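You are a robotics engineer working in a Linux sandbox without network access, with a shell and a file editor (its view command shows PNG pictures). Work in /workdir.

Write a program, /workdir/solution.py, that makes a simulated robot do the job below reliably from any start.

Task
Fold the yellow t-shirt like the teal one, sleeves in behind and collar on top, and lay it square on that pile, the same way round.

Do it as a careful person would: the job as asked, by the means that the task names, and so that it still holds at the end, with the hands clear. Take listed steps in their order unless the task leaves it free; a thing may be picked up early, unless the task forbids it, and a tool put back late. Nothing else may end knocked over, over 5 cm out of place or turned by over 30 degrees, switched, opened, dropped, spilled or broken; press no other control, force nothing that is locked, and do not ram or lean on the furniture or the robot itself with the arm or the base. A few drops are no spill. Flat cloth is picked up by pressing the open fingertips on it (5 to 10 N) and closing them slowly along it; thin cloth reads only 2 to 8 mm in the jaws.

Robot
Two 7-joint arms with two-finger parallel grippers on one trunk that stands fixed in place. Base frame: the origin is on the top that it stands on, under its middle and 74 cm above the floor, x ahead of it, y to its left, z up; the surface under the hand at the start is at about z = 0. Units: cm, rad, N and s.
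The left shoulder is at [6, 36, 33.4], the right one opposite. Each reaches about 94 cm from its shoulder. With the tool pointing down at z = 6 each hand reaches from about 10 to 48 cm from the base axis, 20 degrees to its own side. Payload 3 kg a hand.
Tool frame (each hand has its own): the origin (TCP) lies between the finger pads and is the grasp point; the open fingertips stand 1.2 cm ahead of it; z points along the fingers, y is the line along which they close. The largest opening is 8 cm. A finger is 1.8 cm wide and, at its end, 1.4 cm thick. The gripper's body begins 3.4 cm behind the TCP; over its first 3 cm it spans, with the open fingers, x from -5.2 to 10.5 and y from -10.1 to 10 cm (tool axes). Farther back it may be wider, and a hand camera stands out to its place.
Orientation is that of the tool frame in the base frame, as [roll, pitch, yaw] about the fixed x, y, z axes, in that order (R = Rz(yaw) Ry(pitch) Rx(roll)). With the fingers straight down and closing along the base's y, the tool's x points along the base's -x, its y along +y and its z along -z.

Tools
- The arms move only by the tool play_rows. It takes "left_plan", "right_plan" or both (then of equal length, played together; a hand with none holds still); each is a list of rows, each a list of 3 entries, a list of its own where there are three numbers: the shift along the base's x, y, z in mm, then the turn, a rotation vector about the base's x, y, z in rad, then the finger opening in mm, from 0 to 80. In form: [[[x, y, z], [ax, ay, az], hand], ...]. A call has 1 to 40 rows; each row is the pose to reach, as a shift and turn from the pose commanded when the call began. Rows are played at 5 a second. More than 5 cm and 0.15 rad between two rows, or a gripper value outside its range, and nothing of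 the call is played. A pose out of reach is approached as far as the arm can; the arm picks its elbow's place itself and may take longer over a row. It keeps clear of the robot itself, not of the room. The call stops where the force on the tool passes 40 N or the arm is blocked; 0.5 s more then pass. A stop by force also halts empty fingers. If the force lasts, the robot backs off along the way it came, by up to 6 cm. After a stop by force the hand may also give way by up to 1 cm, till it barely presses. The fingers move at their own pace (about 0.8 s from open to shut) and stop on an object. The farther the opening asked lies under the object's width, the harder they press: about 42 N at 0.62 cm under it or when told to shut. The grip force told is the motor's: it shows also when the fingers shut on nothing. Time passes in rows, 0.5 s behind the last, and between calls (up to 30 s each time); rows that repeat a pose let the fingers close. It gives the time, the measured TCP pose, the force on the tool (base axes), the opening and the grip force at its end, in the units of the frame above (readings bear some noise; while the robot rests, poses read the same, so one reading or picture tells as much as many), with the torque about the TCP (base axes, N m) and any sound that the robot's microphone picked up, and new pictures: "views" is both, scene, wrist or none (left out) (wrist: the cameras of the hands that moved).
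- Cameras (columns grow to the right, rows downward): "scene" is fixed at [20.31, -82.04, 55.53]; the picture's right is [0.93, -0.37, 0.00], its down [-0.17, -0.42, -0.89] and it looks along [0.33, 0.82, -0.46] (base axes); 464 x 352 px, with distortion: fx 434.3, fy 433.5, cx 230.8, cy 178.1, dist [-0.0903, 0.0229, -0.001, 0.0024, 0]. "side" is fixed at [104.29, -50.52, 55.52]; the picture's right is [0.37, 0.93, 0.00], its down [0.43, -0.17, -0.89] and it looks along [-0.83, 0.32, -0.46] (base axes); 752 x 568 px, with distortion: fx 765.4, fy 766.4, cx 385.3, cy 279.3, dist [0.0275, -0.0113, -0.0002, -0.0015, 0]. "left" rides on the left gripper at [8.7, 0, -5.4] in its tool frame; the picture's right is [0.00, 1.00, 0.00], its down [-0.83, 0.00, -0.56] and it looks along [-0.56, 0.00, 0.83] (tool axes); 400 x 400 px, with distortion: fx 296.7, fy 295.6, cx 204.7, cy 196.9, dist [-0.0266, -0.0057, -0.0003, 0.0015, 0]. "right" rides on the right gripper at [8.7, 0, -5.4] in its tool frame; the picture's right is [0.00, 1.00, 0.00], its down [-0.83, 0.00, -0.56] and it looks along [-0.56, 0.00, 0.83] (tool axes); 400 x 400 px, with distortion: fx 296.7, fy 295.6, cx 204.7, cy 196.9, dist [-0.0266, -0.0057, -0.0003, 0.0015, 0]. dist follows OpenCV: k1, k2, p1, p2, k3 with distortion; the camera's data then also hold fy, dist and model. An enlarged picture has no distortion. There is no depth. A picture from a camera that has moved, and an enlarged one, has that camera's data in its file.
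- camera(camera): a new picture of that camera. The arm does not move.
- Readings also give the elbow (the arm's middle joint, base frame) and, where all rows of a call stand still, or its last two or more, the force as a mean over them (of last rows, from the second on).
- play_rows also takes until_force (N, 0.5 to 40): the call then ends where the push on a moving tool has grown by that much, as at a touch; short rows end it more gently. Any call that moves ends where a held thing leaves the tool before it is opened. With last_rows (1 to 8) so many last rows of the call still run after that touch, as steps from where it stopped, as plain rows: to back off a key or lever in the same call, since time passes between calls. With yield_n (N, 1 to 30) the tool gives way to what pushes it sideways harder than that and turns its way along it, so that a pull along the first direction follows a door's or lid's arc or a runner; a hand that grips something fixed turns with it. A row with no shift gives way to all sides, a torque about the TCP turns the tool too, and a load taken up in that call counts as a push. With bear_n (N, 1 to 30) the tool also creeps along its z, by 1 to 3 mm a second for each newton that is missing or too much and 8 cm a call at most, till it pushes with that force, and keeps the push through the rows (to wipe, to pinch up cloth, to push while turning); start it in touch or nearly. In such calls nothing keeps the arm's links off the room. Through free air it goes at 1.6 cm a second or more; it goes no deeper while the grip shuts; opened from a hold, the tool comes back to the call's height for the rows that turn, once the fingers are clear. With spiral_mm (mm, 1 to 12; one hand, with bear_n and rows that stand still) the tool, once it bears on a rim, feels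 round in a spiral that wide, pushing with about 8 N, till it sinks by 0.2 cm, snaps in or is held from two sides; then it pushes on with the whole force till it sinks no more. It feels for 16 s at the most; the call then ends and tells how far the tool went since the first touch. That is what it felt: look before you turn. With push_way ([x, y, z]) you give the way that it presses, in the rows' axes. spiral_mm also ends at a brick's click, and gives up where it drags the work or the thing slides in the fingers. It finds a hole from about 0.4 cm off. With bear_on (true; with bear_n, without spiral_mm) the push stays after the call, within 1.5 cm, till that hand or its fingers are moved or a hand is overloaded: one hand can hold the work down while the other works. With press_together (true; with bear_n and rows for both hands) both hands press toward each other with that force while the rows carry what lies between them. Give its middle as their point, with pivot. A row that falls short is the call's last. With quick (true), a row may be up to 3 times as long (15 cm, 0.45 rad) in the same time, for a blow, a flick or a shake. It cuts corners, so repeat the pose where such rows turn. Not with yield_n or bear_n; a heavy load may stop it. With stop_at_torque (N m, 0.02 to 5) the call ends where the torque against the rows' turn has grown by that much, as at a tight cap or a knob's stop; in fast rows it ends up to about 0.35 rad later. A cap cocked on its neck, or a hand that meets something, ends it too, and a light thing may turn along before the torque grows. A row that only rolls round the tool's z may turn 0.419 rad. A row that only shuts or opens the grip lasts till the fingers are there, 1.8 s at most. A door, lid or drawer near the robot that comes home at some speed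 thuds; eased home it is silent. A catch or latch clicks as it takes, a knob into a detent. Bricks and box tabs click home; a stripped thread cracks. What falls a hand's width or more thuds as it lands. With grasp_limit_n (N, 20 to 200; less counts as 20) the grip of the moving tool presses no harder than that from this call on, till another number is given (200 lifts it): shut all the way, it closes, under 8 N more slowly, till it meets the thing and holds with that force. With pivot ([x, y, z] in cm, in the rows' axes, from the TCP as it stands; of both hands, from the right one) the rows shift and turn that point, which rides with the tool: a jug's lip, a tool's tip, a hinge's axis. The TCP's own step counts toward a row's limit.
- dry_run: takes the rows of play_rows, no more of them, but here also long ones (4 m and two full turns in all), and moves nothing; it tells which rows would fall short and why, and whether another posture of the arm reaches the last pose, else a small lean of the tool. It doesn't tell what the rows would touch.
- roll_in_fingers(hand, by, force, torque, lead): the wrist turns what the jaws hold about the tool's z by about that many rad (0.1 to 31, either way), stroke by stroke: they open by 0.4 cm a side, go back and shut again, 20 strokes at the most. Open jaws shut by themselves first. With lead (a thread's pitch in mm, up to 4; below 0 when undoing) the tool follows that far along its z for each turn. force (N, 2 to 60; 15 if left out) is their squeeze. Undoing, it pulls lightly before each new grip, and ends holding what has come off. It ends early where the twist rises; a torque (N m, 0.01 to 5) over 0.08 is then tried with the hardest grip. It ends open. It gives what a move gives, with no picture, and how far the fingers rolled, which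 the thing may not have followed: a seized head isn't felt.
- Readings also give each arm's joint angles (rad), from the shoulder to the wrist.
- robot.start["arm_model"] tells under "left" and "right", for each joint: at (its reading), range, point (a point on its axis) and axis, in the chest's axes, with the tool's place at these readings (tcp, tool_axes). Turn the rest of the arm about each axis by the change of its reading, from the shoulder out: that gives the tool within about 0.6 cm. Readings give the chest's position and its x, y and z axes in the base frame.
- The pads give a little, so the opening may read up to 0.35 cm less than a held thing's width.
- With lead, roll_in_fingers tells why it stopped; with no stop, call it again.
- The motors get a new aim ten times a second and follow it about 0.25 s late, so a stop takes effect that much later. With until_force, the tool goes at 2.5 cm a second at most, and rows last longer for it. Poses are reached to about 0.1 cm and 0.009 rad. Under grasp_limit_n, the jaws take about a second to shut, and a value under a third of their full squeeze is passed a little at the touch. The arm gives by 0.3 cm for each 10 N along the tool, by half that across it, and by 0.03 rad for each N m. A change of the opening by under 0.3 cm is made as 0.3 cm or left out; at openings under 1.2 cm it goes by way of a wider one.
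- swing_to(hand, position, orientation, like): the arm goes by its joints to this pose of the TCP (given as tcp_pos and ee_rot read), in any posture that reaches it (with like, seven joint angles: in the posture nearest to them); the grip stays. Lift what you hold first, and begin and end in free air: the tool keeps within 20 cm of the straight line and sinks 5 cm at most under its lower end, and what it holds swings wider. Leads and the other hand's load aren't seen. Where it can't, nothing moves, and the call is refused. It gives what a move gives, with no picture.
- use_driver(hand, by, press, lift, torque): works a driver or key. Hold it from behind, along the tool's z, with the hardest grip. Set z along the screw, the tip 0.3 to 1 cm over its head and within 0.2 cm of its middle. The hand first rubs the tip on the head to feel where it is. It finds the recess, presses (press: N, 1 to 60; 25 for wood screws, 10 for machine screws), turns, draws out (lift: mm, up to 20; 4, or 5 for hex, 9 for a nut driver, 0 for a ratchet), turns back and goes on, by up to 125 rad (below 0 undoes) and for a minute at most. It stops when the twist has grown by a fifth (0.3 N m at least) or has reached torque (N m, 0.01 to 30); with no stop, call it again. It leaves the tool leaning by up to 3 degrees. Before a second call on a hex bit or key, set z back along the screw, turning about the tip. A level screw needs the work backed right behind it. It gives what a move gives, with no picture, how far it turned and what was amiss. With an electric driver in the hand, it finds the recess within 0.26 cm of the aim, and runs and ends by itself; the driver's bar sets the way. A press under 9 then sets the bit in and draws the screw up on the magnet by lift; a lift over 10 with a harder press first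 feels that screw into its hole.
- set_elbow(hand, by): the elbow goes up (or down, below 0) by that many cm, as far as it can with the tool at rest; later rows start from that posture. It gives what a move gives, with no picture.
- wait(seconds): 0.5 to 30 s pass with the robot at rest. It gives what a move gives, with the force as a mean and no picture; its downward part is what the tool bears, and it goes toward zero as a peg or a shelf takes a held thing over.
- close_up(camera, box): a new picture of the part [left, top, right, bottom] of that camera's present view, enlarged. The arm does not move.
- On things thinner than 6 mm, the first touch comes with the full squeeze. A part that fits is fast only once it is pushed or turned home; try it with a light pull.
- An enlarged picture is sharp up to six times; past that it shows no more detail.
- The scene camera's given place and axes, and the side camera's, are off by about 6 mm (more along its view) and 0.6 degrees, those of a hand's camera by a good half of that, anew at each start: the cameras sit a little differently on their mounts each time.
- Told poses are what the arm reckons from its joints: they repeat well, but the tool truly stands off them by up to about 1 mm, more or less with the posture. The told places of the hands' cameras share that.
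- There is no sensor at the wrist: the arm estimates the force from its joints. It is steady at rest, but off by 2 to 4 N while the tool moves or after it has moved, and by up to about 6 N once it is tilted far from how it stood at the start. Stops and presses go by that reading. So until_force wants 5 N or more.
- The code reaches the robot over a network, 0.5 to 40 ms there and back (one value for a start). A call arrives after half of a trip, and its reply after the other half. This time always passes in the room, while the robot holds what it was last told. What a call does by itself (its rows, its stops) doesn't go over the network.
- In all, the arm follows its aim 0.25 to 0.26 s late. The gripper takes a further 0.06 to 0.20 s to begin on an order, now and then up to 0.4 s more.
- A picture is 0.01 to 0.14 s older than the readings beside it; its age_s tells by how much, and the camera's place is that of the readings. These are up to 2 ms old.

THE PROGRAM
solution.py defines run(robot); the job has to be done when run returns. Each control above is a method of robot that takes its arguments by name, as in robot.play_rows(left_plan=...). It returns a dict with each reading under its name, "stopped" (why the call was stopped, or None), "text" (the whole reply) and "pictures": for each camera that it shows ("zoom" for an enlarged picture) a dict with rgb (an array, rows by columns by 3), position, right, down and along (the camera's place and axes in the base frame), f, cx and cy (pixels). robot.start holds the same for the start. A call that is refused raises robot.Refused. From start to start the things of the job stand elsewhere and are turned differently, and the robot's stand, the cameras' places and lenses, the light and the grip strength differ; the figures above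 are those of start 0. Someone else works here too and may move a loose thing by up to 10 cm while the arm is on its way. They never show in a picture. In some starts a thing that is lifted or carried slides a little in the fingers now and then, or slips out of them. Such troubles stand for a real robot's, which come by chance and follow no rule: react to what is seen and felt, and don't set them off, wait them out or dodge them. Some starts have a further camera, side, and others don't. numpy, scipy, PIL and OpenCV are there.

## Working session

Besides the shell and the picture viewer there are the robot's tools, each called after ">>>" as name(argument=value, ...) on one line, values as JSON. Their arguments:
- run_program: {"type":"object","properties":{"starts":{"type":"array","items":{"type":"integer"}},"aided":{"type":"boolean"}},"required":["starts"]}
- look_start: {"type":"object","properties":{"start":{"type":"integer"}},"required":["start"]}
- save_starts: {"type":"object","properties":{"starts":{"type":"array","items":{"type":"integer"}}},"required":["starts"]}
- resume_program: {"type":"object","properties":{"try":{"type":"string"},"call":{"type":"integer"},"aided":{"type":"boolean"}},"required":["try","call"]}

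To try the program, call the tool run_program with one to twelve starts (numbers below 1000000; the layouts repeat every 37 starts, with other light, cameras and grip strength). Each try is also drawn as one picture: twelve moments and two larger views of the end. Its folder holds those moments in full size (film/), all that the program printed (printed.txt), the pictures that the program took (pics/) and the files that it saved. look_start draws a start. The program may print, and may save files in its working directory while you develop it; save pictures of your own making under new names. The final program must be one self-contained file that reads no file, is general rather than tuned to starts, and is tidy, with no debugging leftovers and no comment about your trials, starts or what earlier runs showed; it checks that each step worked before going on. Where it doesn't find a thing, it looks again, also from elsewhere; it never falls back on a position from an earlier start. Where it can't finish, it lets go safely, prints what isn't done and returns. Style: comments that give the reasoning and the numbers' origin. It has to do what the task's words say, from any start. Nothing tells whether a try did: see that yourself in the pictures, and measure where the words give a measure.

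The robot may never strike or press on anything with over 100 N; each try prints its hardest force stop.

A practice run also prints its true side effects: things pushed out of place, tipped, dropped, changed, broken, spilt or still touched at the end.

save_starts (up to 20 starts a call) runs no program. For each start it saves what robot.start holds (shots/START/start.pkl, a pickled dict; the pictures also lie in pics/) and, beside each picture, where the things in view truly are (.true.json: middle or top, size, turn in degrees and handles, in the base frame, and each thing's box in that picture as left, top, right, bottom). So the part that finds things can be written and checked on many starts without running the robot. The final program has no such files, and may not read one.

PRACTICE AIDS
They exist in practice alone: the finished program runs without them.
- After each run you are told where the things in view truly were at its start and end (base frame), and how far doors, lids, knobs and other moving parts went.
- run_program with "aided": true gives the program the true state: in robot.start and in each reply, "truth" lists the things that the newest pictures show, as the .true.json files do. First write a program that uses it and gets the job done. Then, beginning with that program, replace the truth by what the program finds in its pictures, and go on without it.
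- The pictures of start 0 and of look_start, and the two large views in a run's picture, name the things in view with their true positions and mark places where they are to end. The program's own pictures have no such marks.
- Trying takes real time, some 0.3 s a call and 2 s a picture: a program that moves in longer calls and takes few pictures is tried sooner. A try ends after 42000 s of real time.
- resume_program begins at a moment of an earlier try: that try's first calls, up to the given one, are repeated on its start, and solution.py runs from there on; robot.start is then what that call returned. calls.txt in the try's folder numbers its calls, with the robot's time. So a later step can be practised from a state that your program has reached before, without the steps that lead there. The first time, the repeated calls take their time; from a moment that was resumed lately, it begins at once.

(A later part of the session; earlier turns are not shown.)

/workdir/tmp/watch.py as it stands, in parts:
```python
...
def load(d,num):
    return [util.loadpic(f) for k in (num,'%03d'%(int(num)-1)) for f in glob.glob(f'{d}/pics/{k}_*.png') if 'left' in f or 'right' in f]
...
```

```bash
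cd /workdir && cat tmp/t10.py; python - <<'E'
import pickle,numpy as np
L=pickle.load(open('/workdir/tmp/layouts.pkl','rb'))
for n in range(37):
    l=L[n]; print(n,np.round(np.degrees(np.arctan2(l['ways'][0][1],l['ways'][0][0]))),l['edges'],np.round(l['pile'],1),round(np.degrees(l['collar'])),np.round(l['heap']['centre'][:2] if 'centre' in l['heap'] else l['heap']['middle'][:2]))
E
```

```text
import sys,pickle,time
exec(''.join(open(f'dev/{n}.py').read() for n in ('a_core','b_arms','c_plan','d_shirt','e_see')))
L=pickle.load(open('tmp/layouts.pkl','rb'))
L[25].update(ways=L[26]['ways'],edges=L[26]['edges'])
def room_of(s):
    l=L[s]; e=l['edges'].copy()
    if s==21: e[2]=5
    elif l['pile'][1]<0: e[1]=120-e[3]
    else: e[2]=120-e[0]
    return Room(l['ways'],e,l['pile'],l['collar'])
px=lambda p:np.int32(np.c_[(55-p[:,1])*3,(85-p[:,0])*3])
def draw(room,rs,lab):
    g=np.stack(np.meshgrid(np.arange(85,-15,-1/3),np.arange(55,-70,-1/3),indexing='ij'),-1)
    im=np.zeros((*g.shape[:2],3),np.uint8); im[room.inside_edge(g)>0]=(80,120,80); im[room.off_pile(g)<0]=(160,160,0); im[room.off_robot(g)<0]=230
    for r,c in zip(rs,[(0,255,255),(0,100,255),(255,0,255)]):
        f,h,lay=r[2:5]
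        for t,hh in ((lay.a,h),(lay.b,OTHER[h])):
            cv2.polylines(im,[px(f(t))],False,c,1); cv2.putText(im,hh[0].upper(),tuple(px(f(t))[-1]),0,0.5,c,2)
        for p,m in lay.bare:
            for q in px(f(p)): cv2.circle(im,tuple(q),2,c,-1)
    cv2.putText(im,lab+' '+' '.join(f'{r[0]:.2f}' for r in rs),(5,15),0,0.5,(255,255,255)); return im
if __name__=='__main__':
    ims=[]
    for s in map(int,sys.argv[1:]):
        room=room_of(s); t=time.time()
        D=(3,9,15)
        R=[places(room,[cone_lay(0)],['left' if L[s]['heap']['centre'][1]>0 else 'right']),
           places(room,[wide_lay(d) for d in D]),
           places(room,[deep_lay(d) for d in D]),
           places(room,[side_lay(d) for d in (3,8,12)],count=40)]
        print(s,round(time.time()-t,1),[np.round([r[0][0],*r[0][5]],1).tolist()+[round(r[0][4].cost/.06)] if r else None for r in R])
        for k,r in enumerate(R):
            way=lambda x:(x[2].axes[0 if k==3 else 1]@direction(x[2](x[4].bare[0][0].mean(0))-[0,0]))>0
            ims.append(draw(room,r[:1]+[x for x in r if way(x)!=way(r[0])][:1],str(s)))
    cv2.imwrite('tmp/a.png',np.vstack([np.hstack(ims[i:i+4]) for i in range(0,len(ims),4)]))
0 45.0 [40. 39. 29. 77.] [ 27.4 -47.6] 43 [ 47. -24.]
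1 44.0 [68. 28. 51. 39.] [50.1 17.4] 143 [28. 32.]
2 45.0 [58. 29. 63. 40.] [43.6 10.8] 133 [25. 31.]
3 45.0 [40. 42. 30. 78.] [ 33.9 -52. ] 42 [ 50. -28.]
4 44.0 [40. 52. 30. 68.] [ 26.1 -46.5] 46 [ 38. -17.]
5 44.0 [83. 35. 42. 34.] [57.5 30.2] 140 [33. 48.]
6 45.0 [82. 34. 33. 34.] [58.5 31.6] 138 [32. 49.]
7 46.0 [39. 42. 30. 78.] [ 28.9 -46.3] 49 [ 46. -27.]
8 44.0 [68. 30. 52. 38.] [46.7 14.3] 141 [28. 37.]
9 45.0 [39. 46. 30. 77.] [ 32.4 -50.9] 44 [ 45. -25.]
10 45.0 [82. 35. 39. 34.] [52.2 26.6] 145 [36. 50.]
11 46.0 [39. 52. 30. 68.] [ 25.7 -44.3] 44 [ 44. -23.]
12 45.0 [35. 17. 35. 83.] [ 28.5 -54.9] 45 [ 50. -33.]
13 45.0 [62. 32. 58. 40.] [45.7 11. ] 139 [30. 35.]
14 45.0 [40. 48. 30. 68.] [ 28.8 -48.5] 48 [ 44. -20.]
15 45.0 [34. 28. 35. 83.] [ 31.2 -57.4] 53 [ 47. -35.]
16 45.0 [68. 28. 47. 40.] [48.5 16.6] 136 [28. 34.]
17 45.0 [40. 53. 29. 68.] [ 25.7 -44.5] 48 [ 42. -19.]
18 45.0 [39. 50. 29. 68.] [ 25.7 -44. ] 47 [ 40. -17.]
19 45.0 [40. 52. 28. 68.] [ 27.  -46.5] 45 [ 45. -22.]
20 45.0 [39. 42. 30. 77.] [ 25.9 -45.5] 45 [ 50. -26.]
21 0.0 [65. 45.  1. 73.] [48.4 26.8] 184 [22. 14.]
22 45.0 [40. 50. 29. 68.] [ 26.9 -45.7] 47 [ 47. -27.]
23 45.0 [68. 29. 16. 40.] [49.2 17.6] 142 [33. 35.]
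24 44.0 [40. 17. 28. 68.] [ 26.9 -47.5] 49 [ 40. -19.]
25 28.0 [117.   0.  13.  69.] [ 34.8 -52.2] 50 [ 49. -32.]
26 46.0 [39. 40. 28. 78.] [ 33.7 -53.5] 45 [ 50. -27.]
27 44.0 [40. 35. 28. 78.] [ 28.1 -49. ] 47 [ 48. -25.]
28 45.0 [41. 39. 28. 77.] [ 29.2 -49.1] 52 [ 46. -24.]
29 46.0 [38. 39. 31. 78.] [ 28.6 -46.8] 53 [ 48. -29.]
30 44.0 [35. 41. 32. 72.] [ 24.3 -51. ] 43 [ 40. -28.]
31 45.0 [35. 45. 33. 75.] [ 24.1 -49. ] 51 [ 37. -24.]
32 45.0 [40. 15. 31. 68.] [ 27.9 -47.4] 41 [ 46. -26.]
33 46.0 [40. 41. 30. 78.] [ 29.  -47.3] 51 [ 46. -25.]
34 45.0 [68. 33. 48. 34.] [44.2 18.1] 139 [27. 39.]
35 46.0 [34. 45. 34. 73.] [ 22.8 -51. ] 47 [ 39. -28.]
36 46.0 [39. 28. 31. 69.] [ 26.3 -44.9] 48 [ 38. -21.]
```

```bash
cd /workdir && ls -la . dev tmp runs | head -150 && wc -l dev/*.py
```

```text
.:
total 104
drwxr-xr-x  9 agent agent  4096 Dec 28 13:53 .
drwxr-xr-x 22 root  root   4096 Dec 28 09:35 ..
-rwxr-xr-x  1 agent agent   147 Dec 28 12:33 build.sh
drwxr-xr-x  2 agent agent  4096 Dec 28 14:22 dev
drwxr-xr-x  2 agent agent  4096 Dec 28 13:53 dev_x5
drwxr-xr-x  2 agent agent  4096 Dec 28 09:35 pics
drwxr-xr-x 78 agent agent  4096 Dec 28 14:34 runs
drwxr-xr-x 42 agent agent  4096 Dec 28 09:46 shots
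-rw-r--r--  1 agent agent 54456 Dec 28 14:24 solution.py
drwxr-xr-x  3 agent agent  4096 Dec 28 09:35 start0
drwxr-xr-x  3 agent agent  4096 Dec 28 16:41 tmp

dev:
total 116
drwxr-xr-x 2 agent agent  4096 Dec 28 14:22 .
drwxr-xr-x 9 agent agent  4096 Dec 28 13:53 ..
-rw-r--r-- 1 agent agent  3709 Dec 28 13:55 a_core.py
-rw-r--r-- 1 agent agent  5033 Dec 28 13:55 b_arms.py
-rw-r--r-- 1 agent agent  2252 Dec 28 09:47 base0.py
-rw-r--r-- 1 agent agent  5338 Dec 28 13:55 c_plan.py
-rw-r--r-- 1 agent agent  6086 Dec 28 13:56 d_shirt.py
-rw-r--r-- 1 agent agent  8140 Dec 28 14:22 e_see.py
-rw-r--r-- 1 agent agent  7225 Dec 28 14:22 f_moves.py
-rw-r--r-- 1 agent agent  1263 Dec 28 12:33 log.py
-rw-r--r-- 1 agent agent  3712 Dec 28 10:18 x2.py
-rw-r--r-- 1 agent agent  1501 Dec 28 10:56 x3.py
-rw-r--r-- 1 agent agent 12405 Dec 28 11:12 x4.py
-rw-r--r-- 1 agent agent 12105 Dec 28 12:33 x5.py
-rw-r--r-- 1 agent agent 17662 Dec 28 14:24 x6.py

runs:
total 312
drwxr-xr-x 78 agent agent 4096 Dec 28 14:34 .
drwxr-xr-x  9 agent agent 4096 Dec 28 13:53 ..
drwxr-xr-x  3 agent agent 4096 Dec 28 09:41 002_start1
drwxr-xr-x  4 agent agent 4096 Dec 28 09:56 004_start0
drwxr-xr-x  4 agent agent 4096 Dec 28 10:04 005_start0
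drwxr-xr-x  4 agent agent 4096 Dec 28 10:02 005_start11
drwxr-xr-x  4 agent agent 4096 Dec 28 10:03 005_start19
drwxr-xr-x  4 agent agent 4096 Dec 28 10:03 005_start7
drwxr-xr-x  4 agent agent 4096 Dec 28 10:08 006_start1
drwxr-xr-x  4 agent agent 4096 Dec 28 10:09 006_start10
drwxr-xr-x  4 agent agent 4096 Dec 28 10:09 006_start13
drwxr-xr-x  4 agent agent 4096 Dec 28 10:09 006_start2
drwxr-xr-x  4 agent agent 4096 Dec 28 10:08 006_start21
drwxr-xr-x  4 agent agent 4096 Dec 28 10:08 006_start3
drwxr-xr-x  4 agent agent 4096 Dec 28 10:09 006_start31
drwxr-xr-x  4 agent agent 4096 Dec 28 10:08 006_start4
drwxr-xr-x  4 agent agent 4096 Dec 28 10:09 006_start5
drwxr-xr-x  4 agent agent 4096 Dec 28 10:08 006_start6
drwxr-xr-x  4 agent agent 4096 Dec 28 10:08 006_start8
drwxr-xr-x  4 agent agent 4096 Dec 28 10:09 006_start9
drwxr-xr-x  4 agent agent 4096 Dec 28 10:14 007_start132
drwxr-xr-x  4 agent agent 4096 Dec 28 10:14 007_start21
drwxr-xr-x  4 agent agent 4096 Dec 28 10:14 007_start58
drwxr-xr-x  4 agent agent 4096 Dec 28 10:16 007_start95
drwxr-xr-x  4 agent agent 4096 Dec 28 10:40 008_start0
drwxr-xr-x  4 agent agent 4096 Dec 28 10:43 008_start11
drwxr-xr-x  4 agent agent 4096 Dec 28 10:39 008_start12
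drwxr-xr-x  4 agent agent 4096 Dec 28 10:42 008_start14
drwxr-xr-x  4 agent agent 4096 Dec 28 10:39 008_start15
drwxr-xr-x  4 agent agent 4096 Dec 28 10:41 008_start17
drwxr-xr-x  4 agent agent 4096 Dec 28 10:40 008_start18
drwxr-xr-x  4 agent agent 4096 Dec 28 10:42 008_start19
drwxr-xr-x  4 agent agent 4096 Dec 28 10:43 008_start3
drwxr-xr-x  4 agent agent 4096 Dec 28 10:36 008_start4
drwxr-xr-x  4 agent agent 4096 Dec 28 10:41 008_start7
drwxr-xr-x  4 agent agent 4096 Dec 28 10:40 008_start9
drwxr-xr-x  4 agent agent 4096 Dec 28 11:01 009_start132
drwxr-xr-x  4 agent agent 4096 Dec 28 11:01 009_start169
drwxr-xr-x  4 agent agent 4096 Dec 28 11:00 009_start206
drwxr-xr-x  4 agent agent 4096 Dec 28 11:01 009_start21
drwxr-xr-x  4 agent agent 4096 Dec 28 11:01 009_start58
drwxr-xr-x  4 agent agent 4096 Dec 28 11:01 009_start95
drwxr-xr-x  4 agent agent 4096 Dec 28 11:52 010_start0
drwxr-xr-x  4 agent agent 4096 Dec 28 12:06 010_start11
drwxr-xr-x  4 agent agent 4096 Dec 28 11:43 010_start12
drwxr-xr-x  4 agent agent 4096 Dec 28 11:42 010_start14
drwxr-xr-x  4 agent agent 4096 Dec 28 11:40 010_start17
drwxr-xr-x  4 agent agent 4096 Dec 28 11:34 010_start21
drwxr-xr-x  4 agent agent 4096 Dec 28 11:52 010_start26
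drwxr-xr-x  4 agent agent 4096 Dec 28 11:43 010_start3
drwxr-xr-x  4 agent agent 4096 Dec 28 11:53 010_start31
drwxr-xr-x  4 agent agent 4096 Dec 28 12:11 010_start4
drwxr-xr-x  4 agent agent 4096 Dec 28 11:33 010_start7
drwxr-xr-x  4 agent agent 4096 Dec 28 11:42 010_start9
drwxr-xr-x  4 agent agent 4096 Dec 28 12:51 011_start0
drwxr-xr-x  4 agent agent 4096 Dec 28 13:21 011_start11
drwxr-xr-x  4 agent agent 4096 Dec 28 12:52 011_start12
drwxr-xr-x  4 agent agent 4096 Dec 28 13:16 011_start13
drwxr-xr-x  4 agent agent 4096 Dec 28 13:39 011_start14
drwxr-xr-x  4 agent agent 4096 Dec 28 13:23 011_start2
drwxr-xr-x  4 agent agent 4096 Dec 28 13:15 011_start21
drwxr-xr-x  4 agent agent 4096 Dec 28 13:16 011_start31
drwxr-xr-x  4 agent agent 4096 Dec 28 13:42 011_start4
drwxr-xr-x  4 agent agent 4096 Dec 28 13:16 011_start5
drwxr-xr-x  4 agent agent 4096 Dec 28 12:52 011_start7
drwxr-xr-x  4 agent agent 4096 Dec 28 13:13 011_start9
drwxr-xr-x  4 agent agent 4096 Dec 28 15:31 012_start0
drwxr-xr-x  4 agent agent 4096 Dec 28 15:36 012_start11
drwxr-xr-x  4 agent agent 4096 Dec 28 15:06 012_start12
drwxr-xr-x  4 agent agent 4096 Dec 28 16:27 012_start13
drwxr-xr-x  4 agent agent 4096 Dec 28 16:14 012_start14
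drwxr-xr-x  4 agent agent 4096 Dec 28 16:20 012_start2
drwxr-xr-x  4 agent agent 4096 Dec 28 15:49 012_start21
drwxr-xr-x  4 agent agent 4096 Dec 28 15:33 012_start31
drwxr-xr-x  4 agent agent 4096 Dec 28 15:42 012_start4
drwxr-xr-x  4 agent agent 4096 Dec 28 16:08 012_start5
drwxr-xr-x  4 agent agent 4096 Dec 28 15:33 012_start7
drwxr-xr-x  4 agent agent 4096 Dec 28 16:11 012_start9

tmp:
total 18356
drwxr-xr-x  3 agent agent    4096 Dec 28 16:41 .
drwxr-xr-x  9 agent agent    4096 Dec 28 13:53 ..
-rw-r--r--  1 agent agent 2862932 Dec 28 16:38 a.png
-rw-r--r--  1 agent agent 1376403 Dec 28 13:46 b.png
-rw-r--r--  1 agent agent     587 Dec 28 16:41 data.py
-rw-r--r--  1 agent agent   24638 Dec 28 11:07 layouts.pkl
-rw-r--r--  1 agent agent     437 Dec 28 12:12 lg.py
-rw-r--r--  1 agent agent       0 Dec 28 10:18 log.txt
-rw-r--r--  1 agent agent 3578398 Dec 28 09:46 m0.png
-rw-r--r--  1 agent agent 3576260 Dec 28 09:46 m10.png
-rw-r--r--  1 agent agent 3609078 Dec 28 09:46 m20.png
-rw-r--r--  1 agent agent 3622920 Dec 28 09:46 m30.png
drwxr-xr-x 17 agent agent    4096 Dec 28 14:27 mock
-rw-r--r--  1 agent agent    5578 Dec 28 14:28 mock.py
-rw-r--r--  1 agent agent     791 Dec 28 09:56 mont.py
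-rw-r--r--  1 agent agent    1494 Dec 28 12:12 stages.py
-rw-r--r--  1 agent agent    1107 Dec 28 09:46 summ.py
-rw-r--r--  1 agent agent    1193 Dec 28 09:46 t1.py
-rw-r--r--  1 agent agent    2001 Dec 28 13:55 t10.py
-rw-r--r--  1 agent agent     741 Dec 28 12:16 t11.py
-rw-r--r--  1 agent agent     951 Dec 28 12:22 t12.py
-rw-r--r--  1 agent agent     972 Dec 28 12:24 t13.py
-rw-r--r--  1 agent agent     937 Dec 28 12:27 t14.py
-rw-r--r--  1 agent agent    1409 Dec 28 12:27 t15.py
-rw-r--r--  1 agent agent     989 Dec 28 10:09 t2.py
-rw-r--r--  1 agent agent    1509 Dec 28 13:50 t20.py
-rw-r--r--  1 agent agent     923 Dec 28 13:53 t21.py
-rw-r--r--  1 agent agent    1258 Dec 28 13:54 t22.py
-rw-r--r--  1 agent agent     796 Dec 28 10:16 t3.py
-rw-r--r--  1 agent agent     875 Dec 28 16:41 t30.py
-rw-r--r--  1 agent agent     463 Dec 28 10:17 t4.py
-rw-r--r--  1 agent agent     835 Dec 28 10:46 t5.py
-rw-r--r--  1 agent agent    1415 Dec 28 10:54 t6.py
-rw-r--r--  1 agent agent    1546 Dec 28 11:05 t7.py
  116 dev/a_core.py
  101 dev/b_arms.py
   46 dev/base0.py
  101 dev/c_plan.py
  128 dev/d_shirt.py
  178 dev/e_see.py
  160 dev/f_moves.py
   21 dev/log.py
   62 dev/x2.py
   27 dev/x3.py
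  209 dev/x4.py
  189 dev/x5.py
  334 dev/x6.py
 1672 total
```

```bash
cd /workdir && cat build.sh && cat dev/a_core.py dev/log.py dev/b_arms.py
```

```text
#!/bin/sh
cd /workdir; cat dev/a_core.py dev/log.py dev/b_arms.py dev/c_plan.py dev/d_shirt.py dev/e_see.py dev/f_moves.py dev/$1.py > solution.py
import re

import cv2
import numpy as np
from scipy import ndimage, optimize
from scipy.spatial.transform import Rotation

HANDS = ('left', 'right')
OTHER = {'left': 'right', 'right': 'left'}
SIDE = {'left': 1, 'right': -1}
BASE = {'left': np.array([6.0, 36.0]), 'right': np.array([6.0, -36.0])}
CAMERA_AT = np.array([8.7, 0.0, -5.4])
CAMERA_SLANT = 0.594


def unit(angle):
    return np.stack([np.cos(angle), np.sin(angle)], -1)


def bearing(v):
    return np.arctan2(v[..., 1], v[..., 0])


def wrap(angle):
    return (angle + np.pi) % (2 * np.pi) - np.pi


def length(v):
    return np.linalg.norm(v, axis=-1)


def direction(v):
    return v / (length(v)[..., None] + 1e-9)


def project(pic, points):
    d = points - np.asarray(pic['position'])
    depth = d @ np.asarray(pic['along'])
    ahead = depth > 1
    depth = np.where(ahead, depth, 1)
    x, y = d @ np.asarray(pic['right']) / depth, d @ np.asarray(pic['down']) / depth
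    r2 = x * x + y * y
    k1, k2, p1, p2, k3 = pic.get('dist', np.zeros(5))
    radial = 1 + r2 * (k1 + r2 * (k2 + r2 * k3))
    u = pic['f'] * (x * radial + 2 * p1 * x * y + p2 * (r2 + 2 * x * x)) + pic['cx']
    v = pic.get('fy', pic['f']) * (y * radial + p1 * (r2 + 2 * y * y) + 2 * p2 * x * y) + pic['cy']
    good = ahead & (r2 < 1.5)
    return np.where(good, u, -99).astype(np.float32), np.where(good, v, -99).astype(np.float32)


def hsv(rgb):
    return cv2.split(cv2.cvtColor(cv2.GaussianBlur(rgb, (0, 0), 0.8).astype(np.float32) / 255, cv2.COLOR_RGB2HSV))


def is_yellow(rgb):
    h, s, v = hsv(rgb)
    return (h > 33) & (h < 66) & (s > 0.48) & (v > 0.08)


def is_teal(rgb):
    h, s, v = hsv(rgb)
    return (h > 164) & (h < 200) & (s > 0.33) & (v > 0.12)


def is_table(rgb):
    h, s, v = hsv(rgb)
    return (h > 62) & (h < 152) & (s > 0.1) & (s < 0.5) & (v > 0.1)


class Grid:
    def __init__(self, centre, half, step):
        self.step = step
        self.origin = np.asarray(centre[:2], float) - half
        self.n = int(2 * half / step)
        self.xy = self.origin + step * np.moveaxis(np.indices((self.n, self.n)), 0, -1)

    def sample(self, pic, image, z, outside=0):
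        u, v = project(pic, np.dstack([self.xy, np.full((self.n, self.n), z)]))
        return cv2.remap(image.astype(np.float32), u, v, cv2.INTER_LINEAR, borderValue=outside)

    def read(self, field, xy):
        index = np.moveaxis((xy - self.origin) / self.step, -1, 0)
        return ndimage.map_coordinates(field, index.reshape(2, -1), order=1, mode='nearest').reshape(xy.shape[:-1])


def largest(mask):
    labels, count = ndimage.label(mask)
    if not count:
        return mask
    return labels == 1 + np.argmax(np.bincount(labels.ravel())[1:])


def find_table(pics):
    grid = Grid((25, 0), 95, 1.0)
    score = np.zeros((grid.n, grid.n))
    for pic in pics:
        rgb = pic['rgb']
        top = is_table(rgb) | is_yellow(rgb) | is_teal(rgb)
        h, s, v = hsv(rgb)
        vote = np.where(top, 1.0, np.where((s > 0.1) & (h < 45), -1.0, -0.3))
        score += grid.sample(pic, vote, 0.0)
    score = np.clip(score, -1, 1)
    seen = score != 0
    xy, score = grid.xy[seen], score[seen]
    best = (-np.inf,)
    for angle in np.radians(np.arange(0, 90)):
        ways = unit(angle + np.arange(4) * np.pi / 2)
        along = np.rint(xy @ ways.T).astype(int)
        edges = np.full(4, 30)
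        for k in list(range(4)) * 3:
            inside = (np.delete(along, k, 1) <= np.delete(edges, k)).all(1)
            gain = np.cumsum(np.bincount(along[inside, k].clip(0), score[inside]))
            edges[k] = np.argmax(gain)
        if gain.max() > best[0]:
            best = (gain.max(), ways, edges.astype(float))
    return best[1], best[2]


import os, time, json
class Log:
    def __init__(s): s.f=open('log.txt','a'); s.t0=time.time(); s.n=0
    def __call__(s,*a): print(*a,file=s.f,flush=True)
    def call(s,arms,paths,opt):
        l=arms.reading; s.n+=1
        o=[f"m{s.n} t={l['time_s']:.1f} real={time.time()-s.t0:.0f} rows={len(next(iter(paths.values())))}"]
        for h,p in paths.items():
            e=length(arms.now(h)[:3]-p[-1][:3])
            o.append(f"{h[0]}:{np.round(arms.now(h)[:6],1).tolist()} F{l[h+'_force']} w{l[h+'_width']}"+(f' ERR{e:.1f}' if e>0.6 else '')+f" e{length(links(h,arms.now(h))[0][5]-l[h+'_elbow']):.0f}")
        s(*o,opt or '', l['stopped'] or '')
        for line in l['text'].split('\n'):
            if line and not any(line.startswith(k) for k in ('time_s','left_','right_','chest','left joints','right joints','stopped')): s('     |',line[:300])
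    def truth(s,rep,tag=''):
        s(tag,'PICS',sorted(f[:3] for f in os.listdir('pics'))[-1] if os.path.isdir('pics') else '')
        for t in rep.get('truth',[]):
            if 'yellow' in t['name']: s(tag,'TRUTH',t['own_corners'],'neck',t['neck'],'open',t['lies_open'],'top',t['top_z']); return t
LOG=Log()
START=int(os.getcwd().split('start')[-1].split('_')[0]) if 'start' in os.getcwd() else -1


def pose(xy, z, yaw, lean=(0, 0), grip=0):
    return np.array([xy[0], xy[1], z, yaw, lean[0], lean[1], grip], float)


def attitude(p):
    tip = np.stack([p[..., 5], -p[..., 4], 0 * p[..., 4]], -1)
    return Rotation.from_rotvec(tip) * Rotation.from_euler('z', p[..., 3]) * Rotation.from_euler('y', np.pi)


def camera_pose(at, target, grip=80, yaw=None):
    d = np.asarray(target, float) - at
    yaw = bearing(d) if yaw is None else yaw
    p = pose(at, at[2], yaw, d[:2] / (length(d[:2]) + 1e-9) * np.arctan2(length(d[:2]), -d[2]) - CAMERA_SLANT * unit(yaw), grip)
    p[:3] -= attitude(p).apply(CAMERA_AT)
    return p


class Arms:
    def __init__(self, robot):
        self.robot = robot
        self.reading = robot.start
        self.grip = {h: 80.0 if robot.start[h + '_width'] > 4 else 0.0 for h in HANDS}

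    def width(self, hand):
        return self.reading[hand + '_width']

    def now(self, hand):
        place = np.array(self.reading[hand + '_tcp_pos'])
        turn = Rotation.from_euler('xyz', self.reading[hand + '_ee_rot'])
        z = turn.apply([0, 0, 1])
        lean = z[:2] / (length(z[:2]) + 1e-9) * np.arctan2(length(z[:2]), -z[2])
        x = (Rotation.from_rotvec([-lean[1], lean[0], 0]) * turn).apply([-1, 0, 0])
        middle = bearing(place[:2] - BASE[hand]) - SIDE[hand] * 0.785
        return pose(place, place[2], middle + wrap(bearing(x) - middle), lean, self.grip[hand])

    def rows(self, hand, path):
        start = self.now(hand)
        turns = (attitude(path) * attitude(start).inv()).as_rotvec()
        for before, turn in zip(turns, turns[1:]):
            other_way = turn - 2 * np.pi * direction(turn)
            if length(other_way - before) < length(turn - before):
                turn[:] = other_way
        return [[((p[:3] - start[:3]) * 10).tolist(), t.tolist(), float(p[6])] for p, t in zip(path, turns)]

    def play(self, paths, views='none', **options):
        done, count = 0, len(next(iter(paths.values())))
        while done < count:
            plans = {h: self.rows(h, np.array(p[done:done + 40])) for h, p in paths.items()}
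            turned = np.max([[length(np.array(row[1])) for row in plan] for plan in plans.values()], 0)
            part = int(np.argmax(np.append(turned, 9) > 2.7))
            done += part
            self.reading = self.robot.play_rows(**{h + '_plan': plan[:part] for h, plan in plans.items()},
                                                views=views if done == count else 'none', **options)
            self.grip.update({h: plan[part - 1][2] for h, plan in plans.items()})
            LOG.call(self, {h: p[:done] for h, p in paths.items()}, options)
            if self.reading['stopped']:
                return False
        return all(length(self.now(h)[:3] - p[-1][:3]) < 1.0 for h, p in paths.items())

    def paths(self, stops):
        """stops: dicts hand -> pose, with optional 'speed' (cm/s) and 'stay' (rows)"""
        at = {h: self.now(h) for h in HANDS if any(h in s for s in stops)}
        paths, self.ends = {h: [] for h in at}, []
        for stop in stops:
            goal = {h: np.array(stop.get(h, at[h]), float) for h in at}
            step = stop.get('speed', 23) / 5
            count = max(max(length(goal[h][:3] - at[h][:3]) / step, length(goal[h][3:6] - at[h][3:6]) / 0.13) for h in at)
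            count = max(1, int(np.ceil(count)))
            for h in at:
                for t in [*np.arange(1, count + 1) / count, *[1] * stop.get('stay', 0)]:
                    paths[h].append(np.append((at[h] + t * (goal[h] - at[h]))[:6], goal[h][6]))
            at = goal
            self.ends.append(len(paths[h]))
        return paths

    def move(self, *stops, **options):
        return self.play(self.paths(stops), **options)

    def falls_short(self, stops):
        """None if all is in reach, else the number of the first stop that is not."""
        paths = self.paths(stops)
        count = len(next(iter(paths.values())))
        keep = np.unique(np.r_[np.array(self.ends) - 1, np.linspace(0, count - 1, max(2, 40 - len(stops))).round().astype(int)])
        try:
            text = self.robot.dry_run(**{h + '_plan': self.rows(h, np.array(p)[keep]) for h, p in paths.items()})['text']
        except self.robot.Refused as e:
            LOG('   refused', e)
            return 0
        rows = [int(n) for n in re.findall(r'fall short: row (\d+)', text)]
        if 'short' not in text:
            return None
        first = int(np.searchsorted(self.ends, keep[min(rows, default=1) - 1], side='right'))
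        LOG('   dry stop', first, 'of', len(stops), {h[0]: np.round(p[keep[min(rows, default=1) - 1]][:6], 1).tolist() for h, p in paths.items()}, re.sub(r'row [\d,]+ |would |the ', '', text[:330]).replace('\n', ' | '))
        return first

    def picture(self, camera, box=None):
        if box is None:
            return self.robot.camera(camera=camera)['pictures'][camera]
        return self.robot.close_up(camera=camera, box=[int(b) for b in box])['pictures']['zoom']
```

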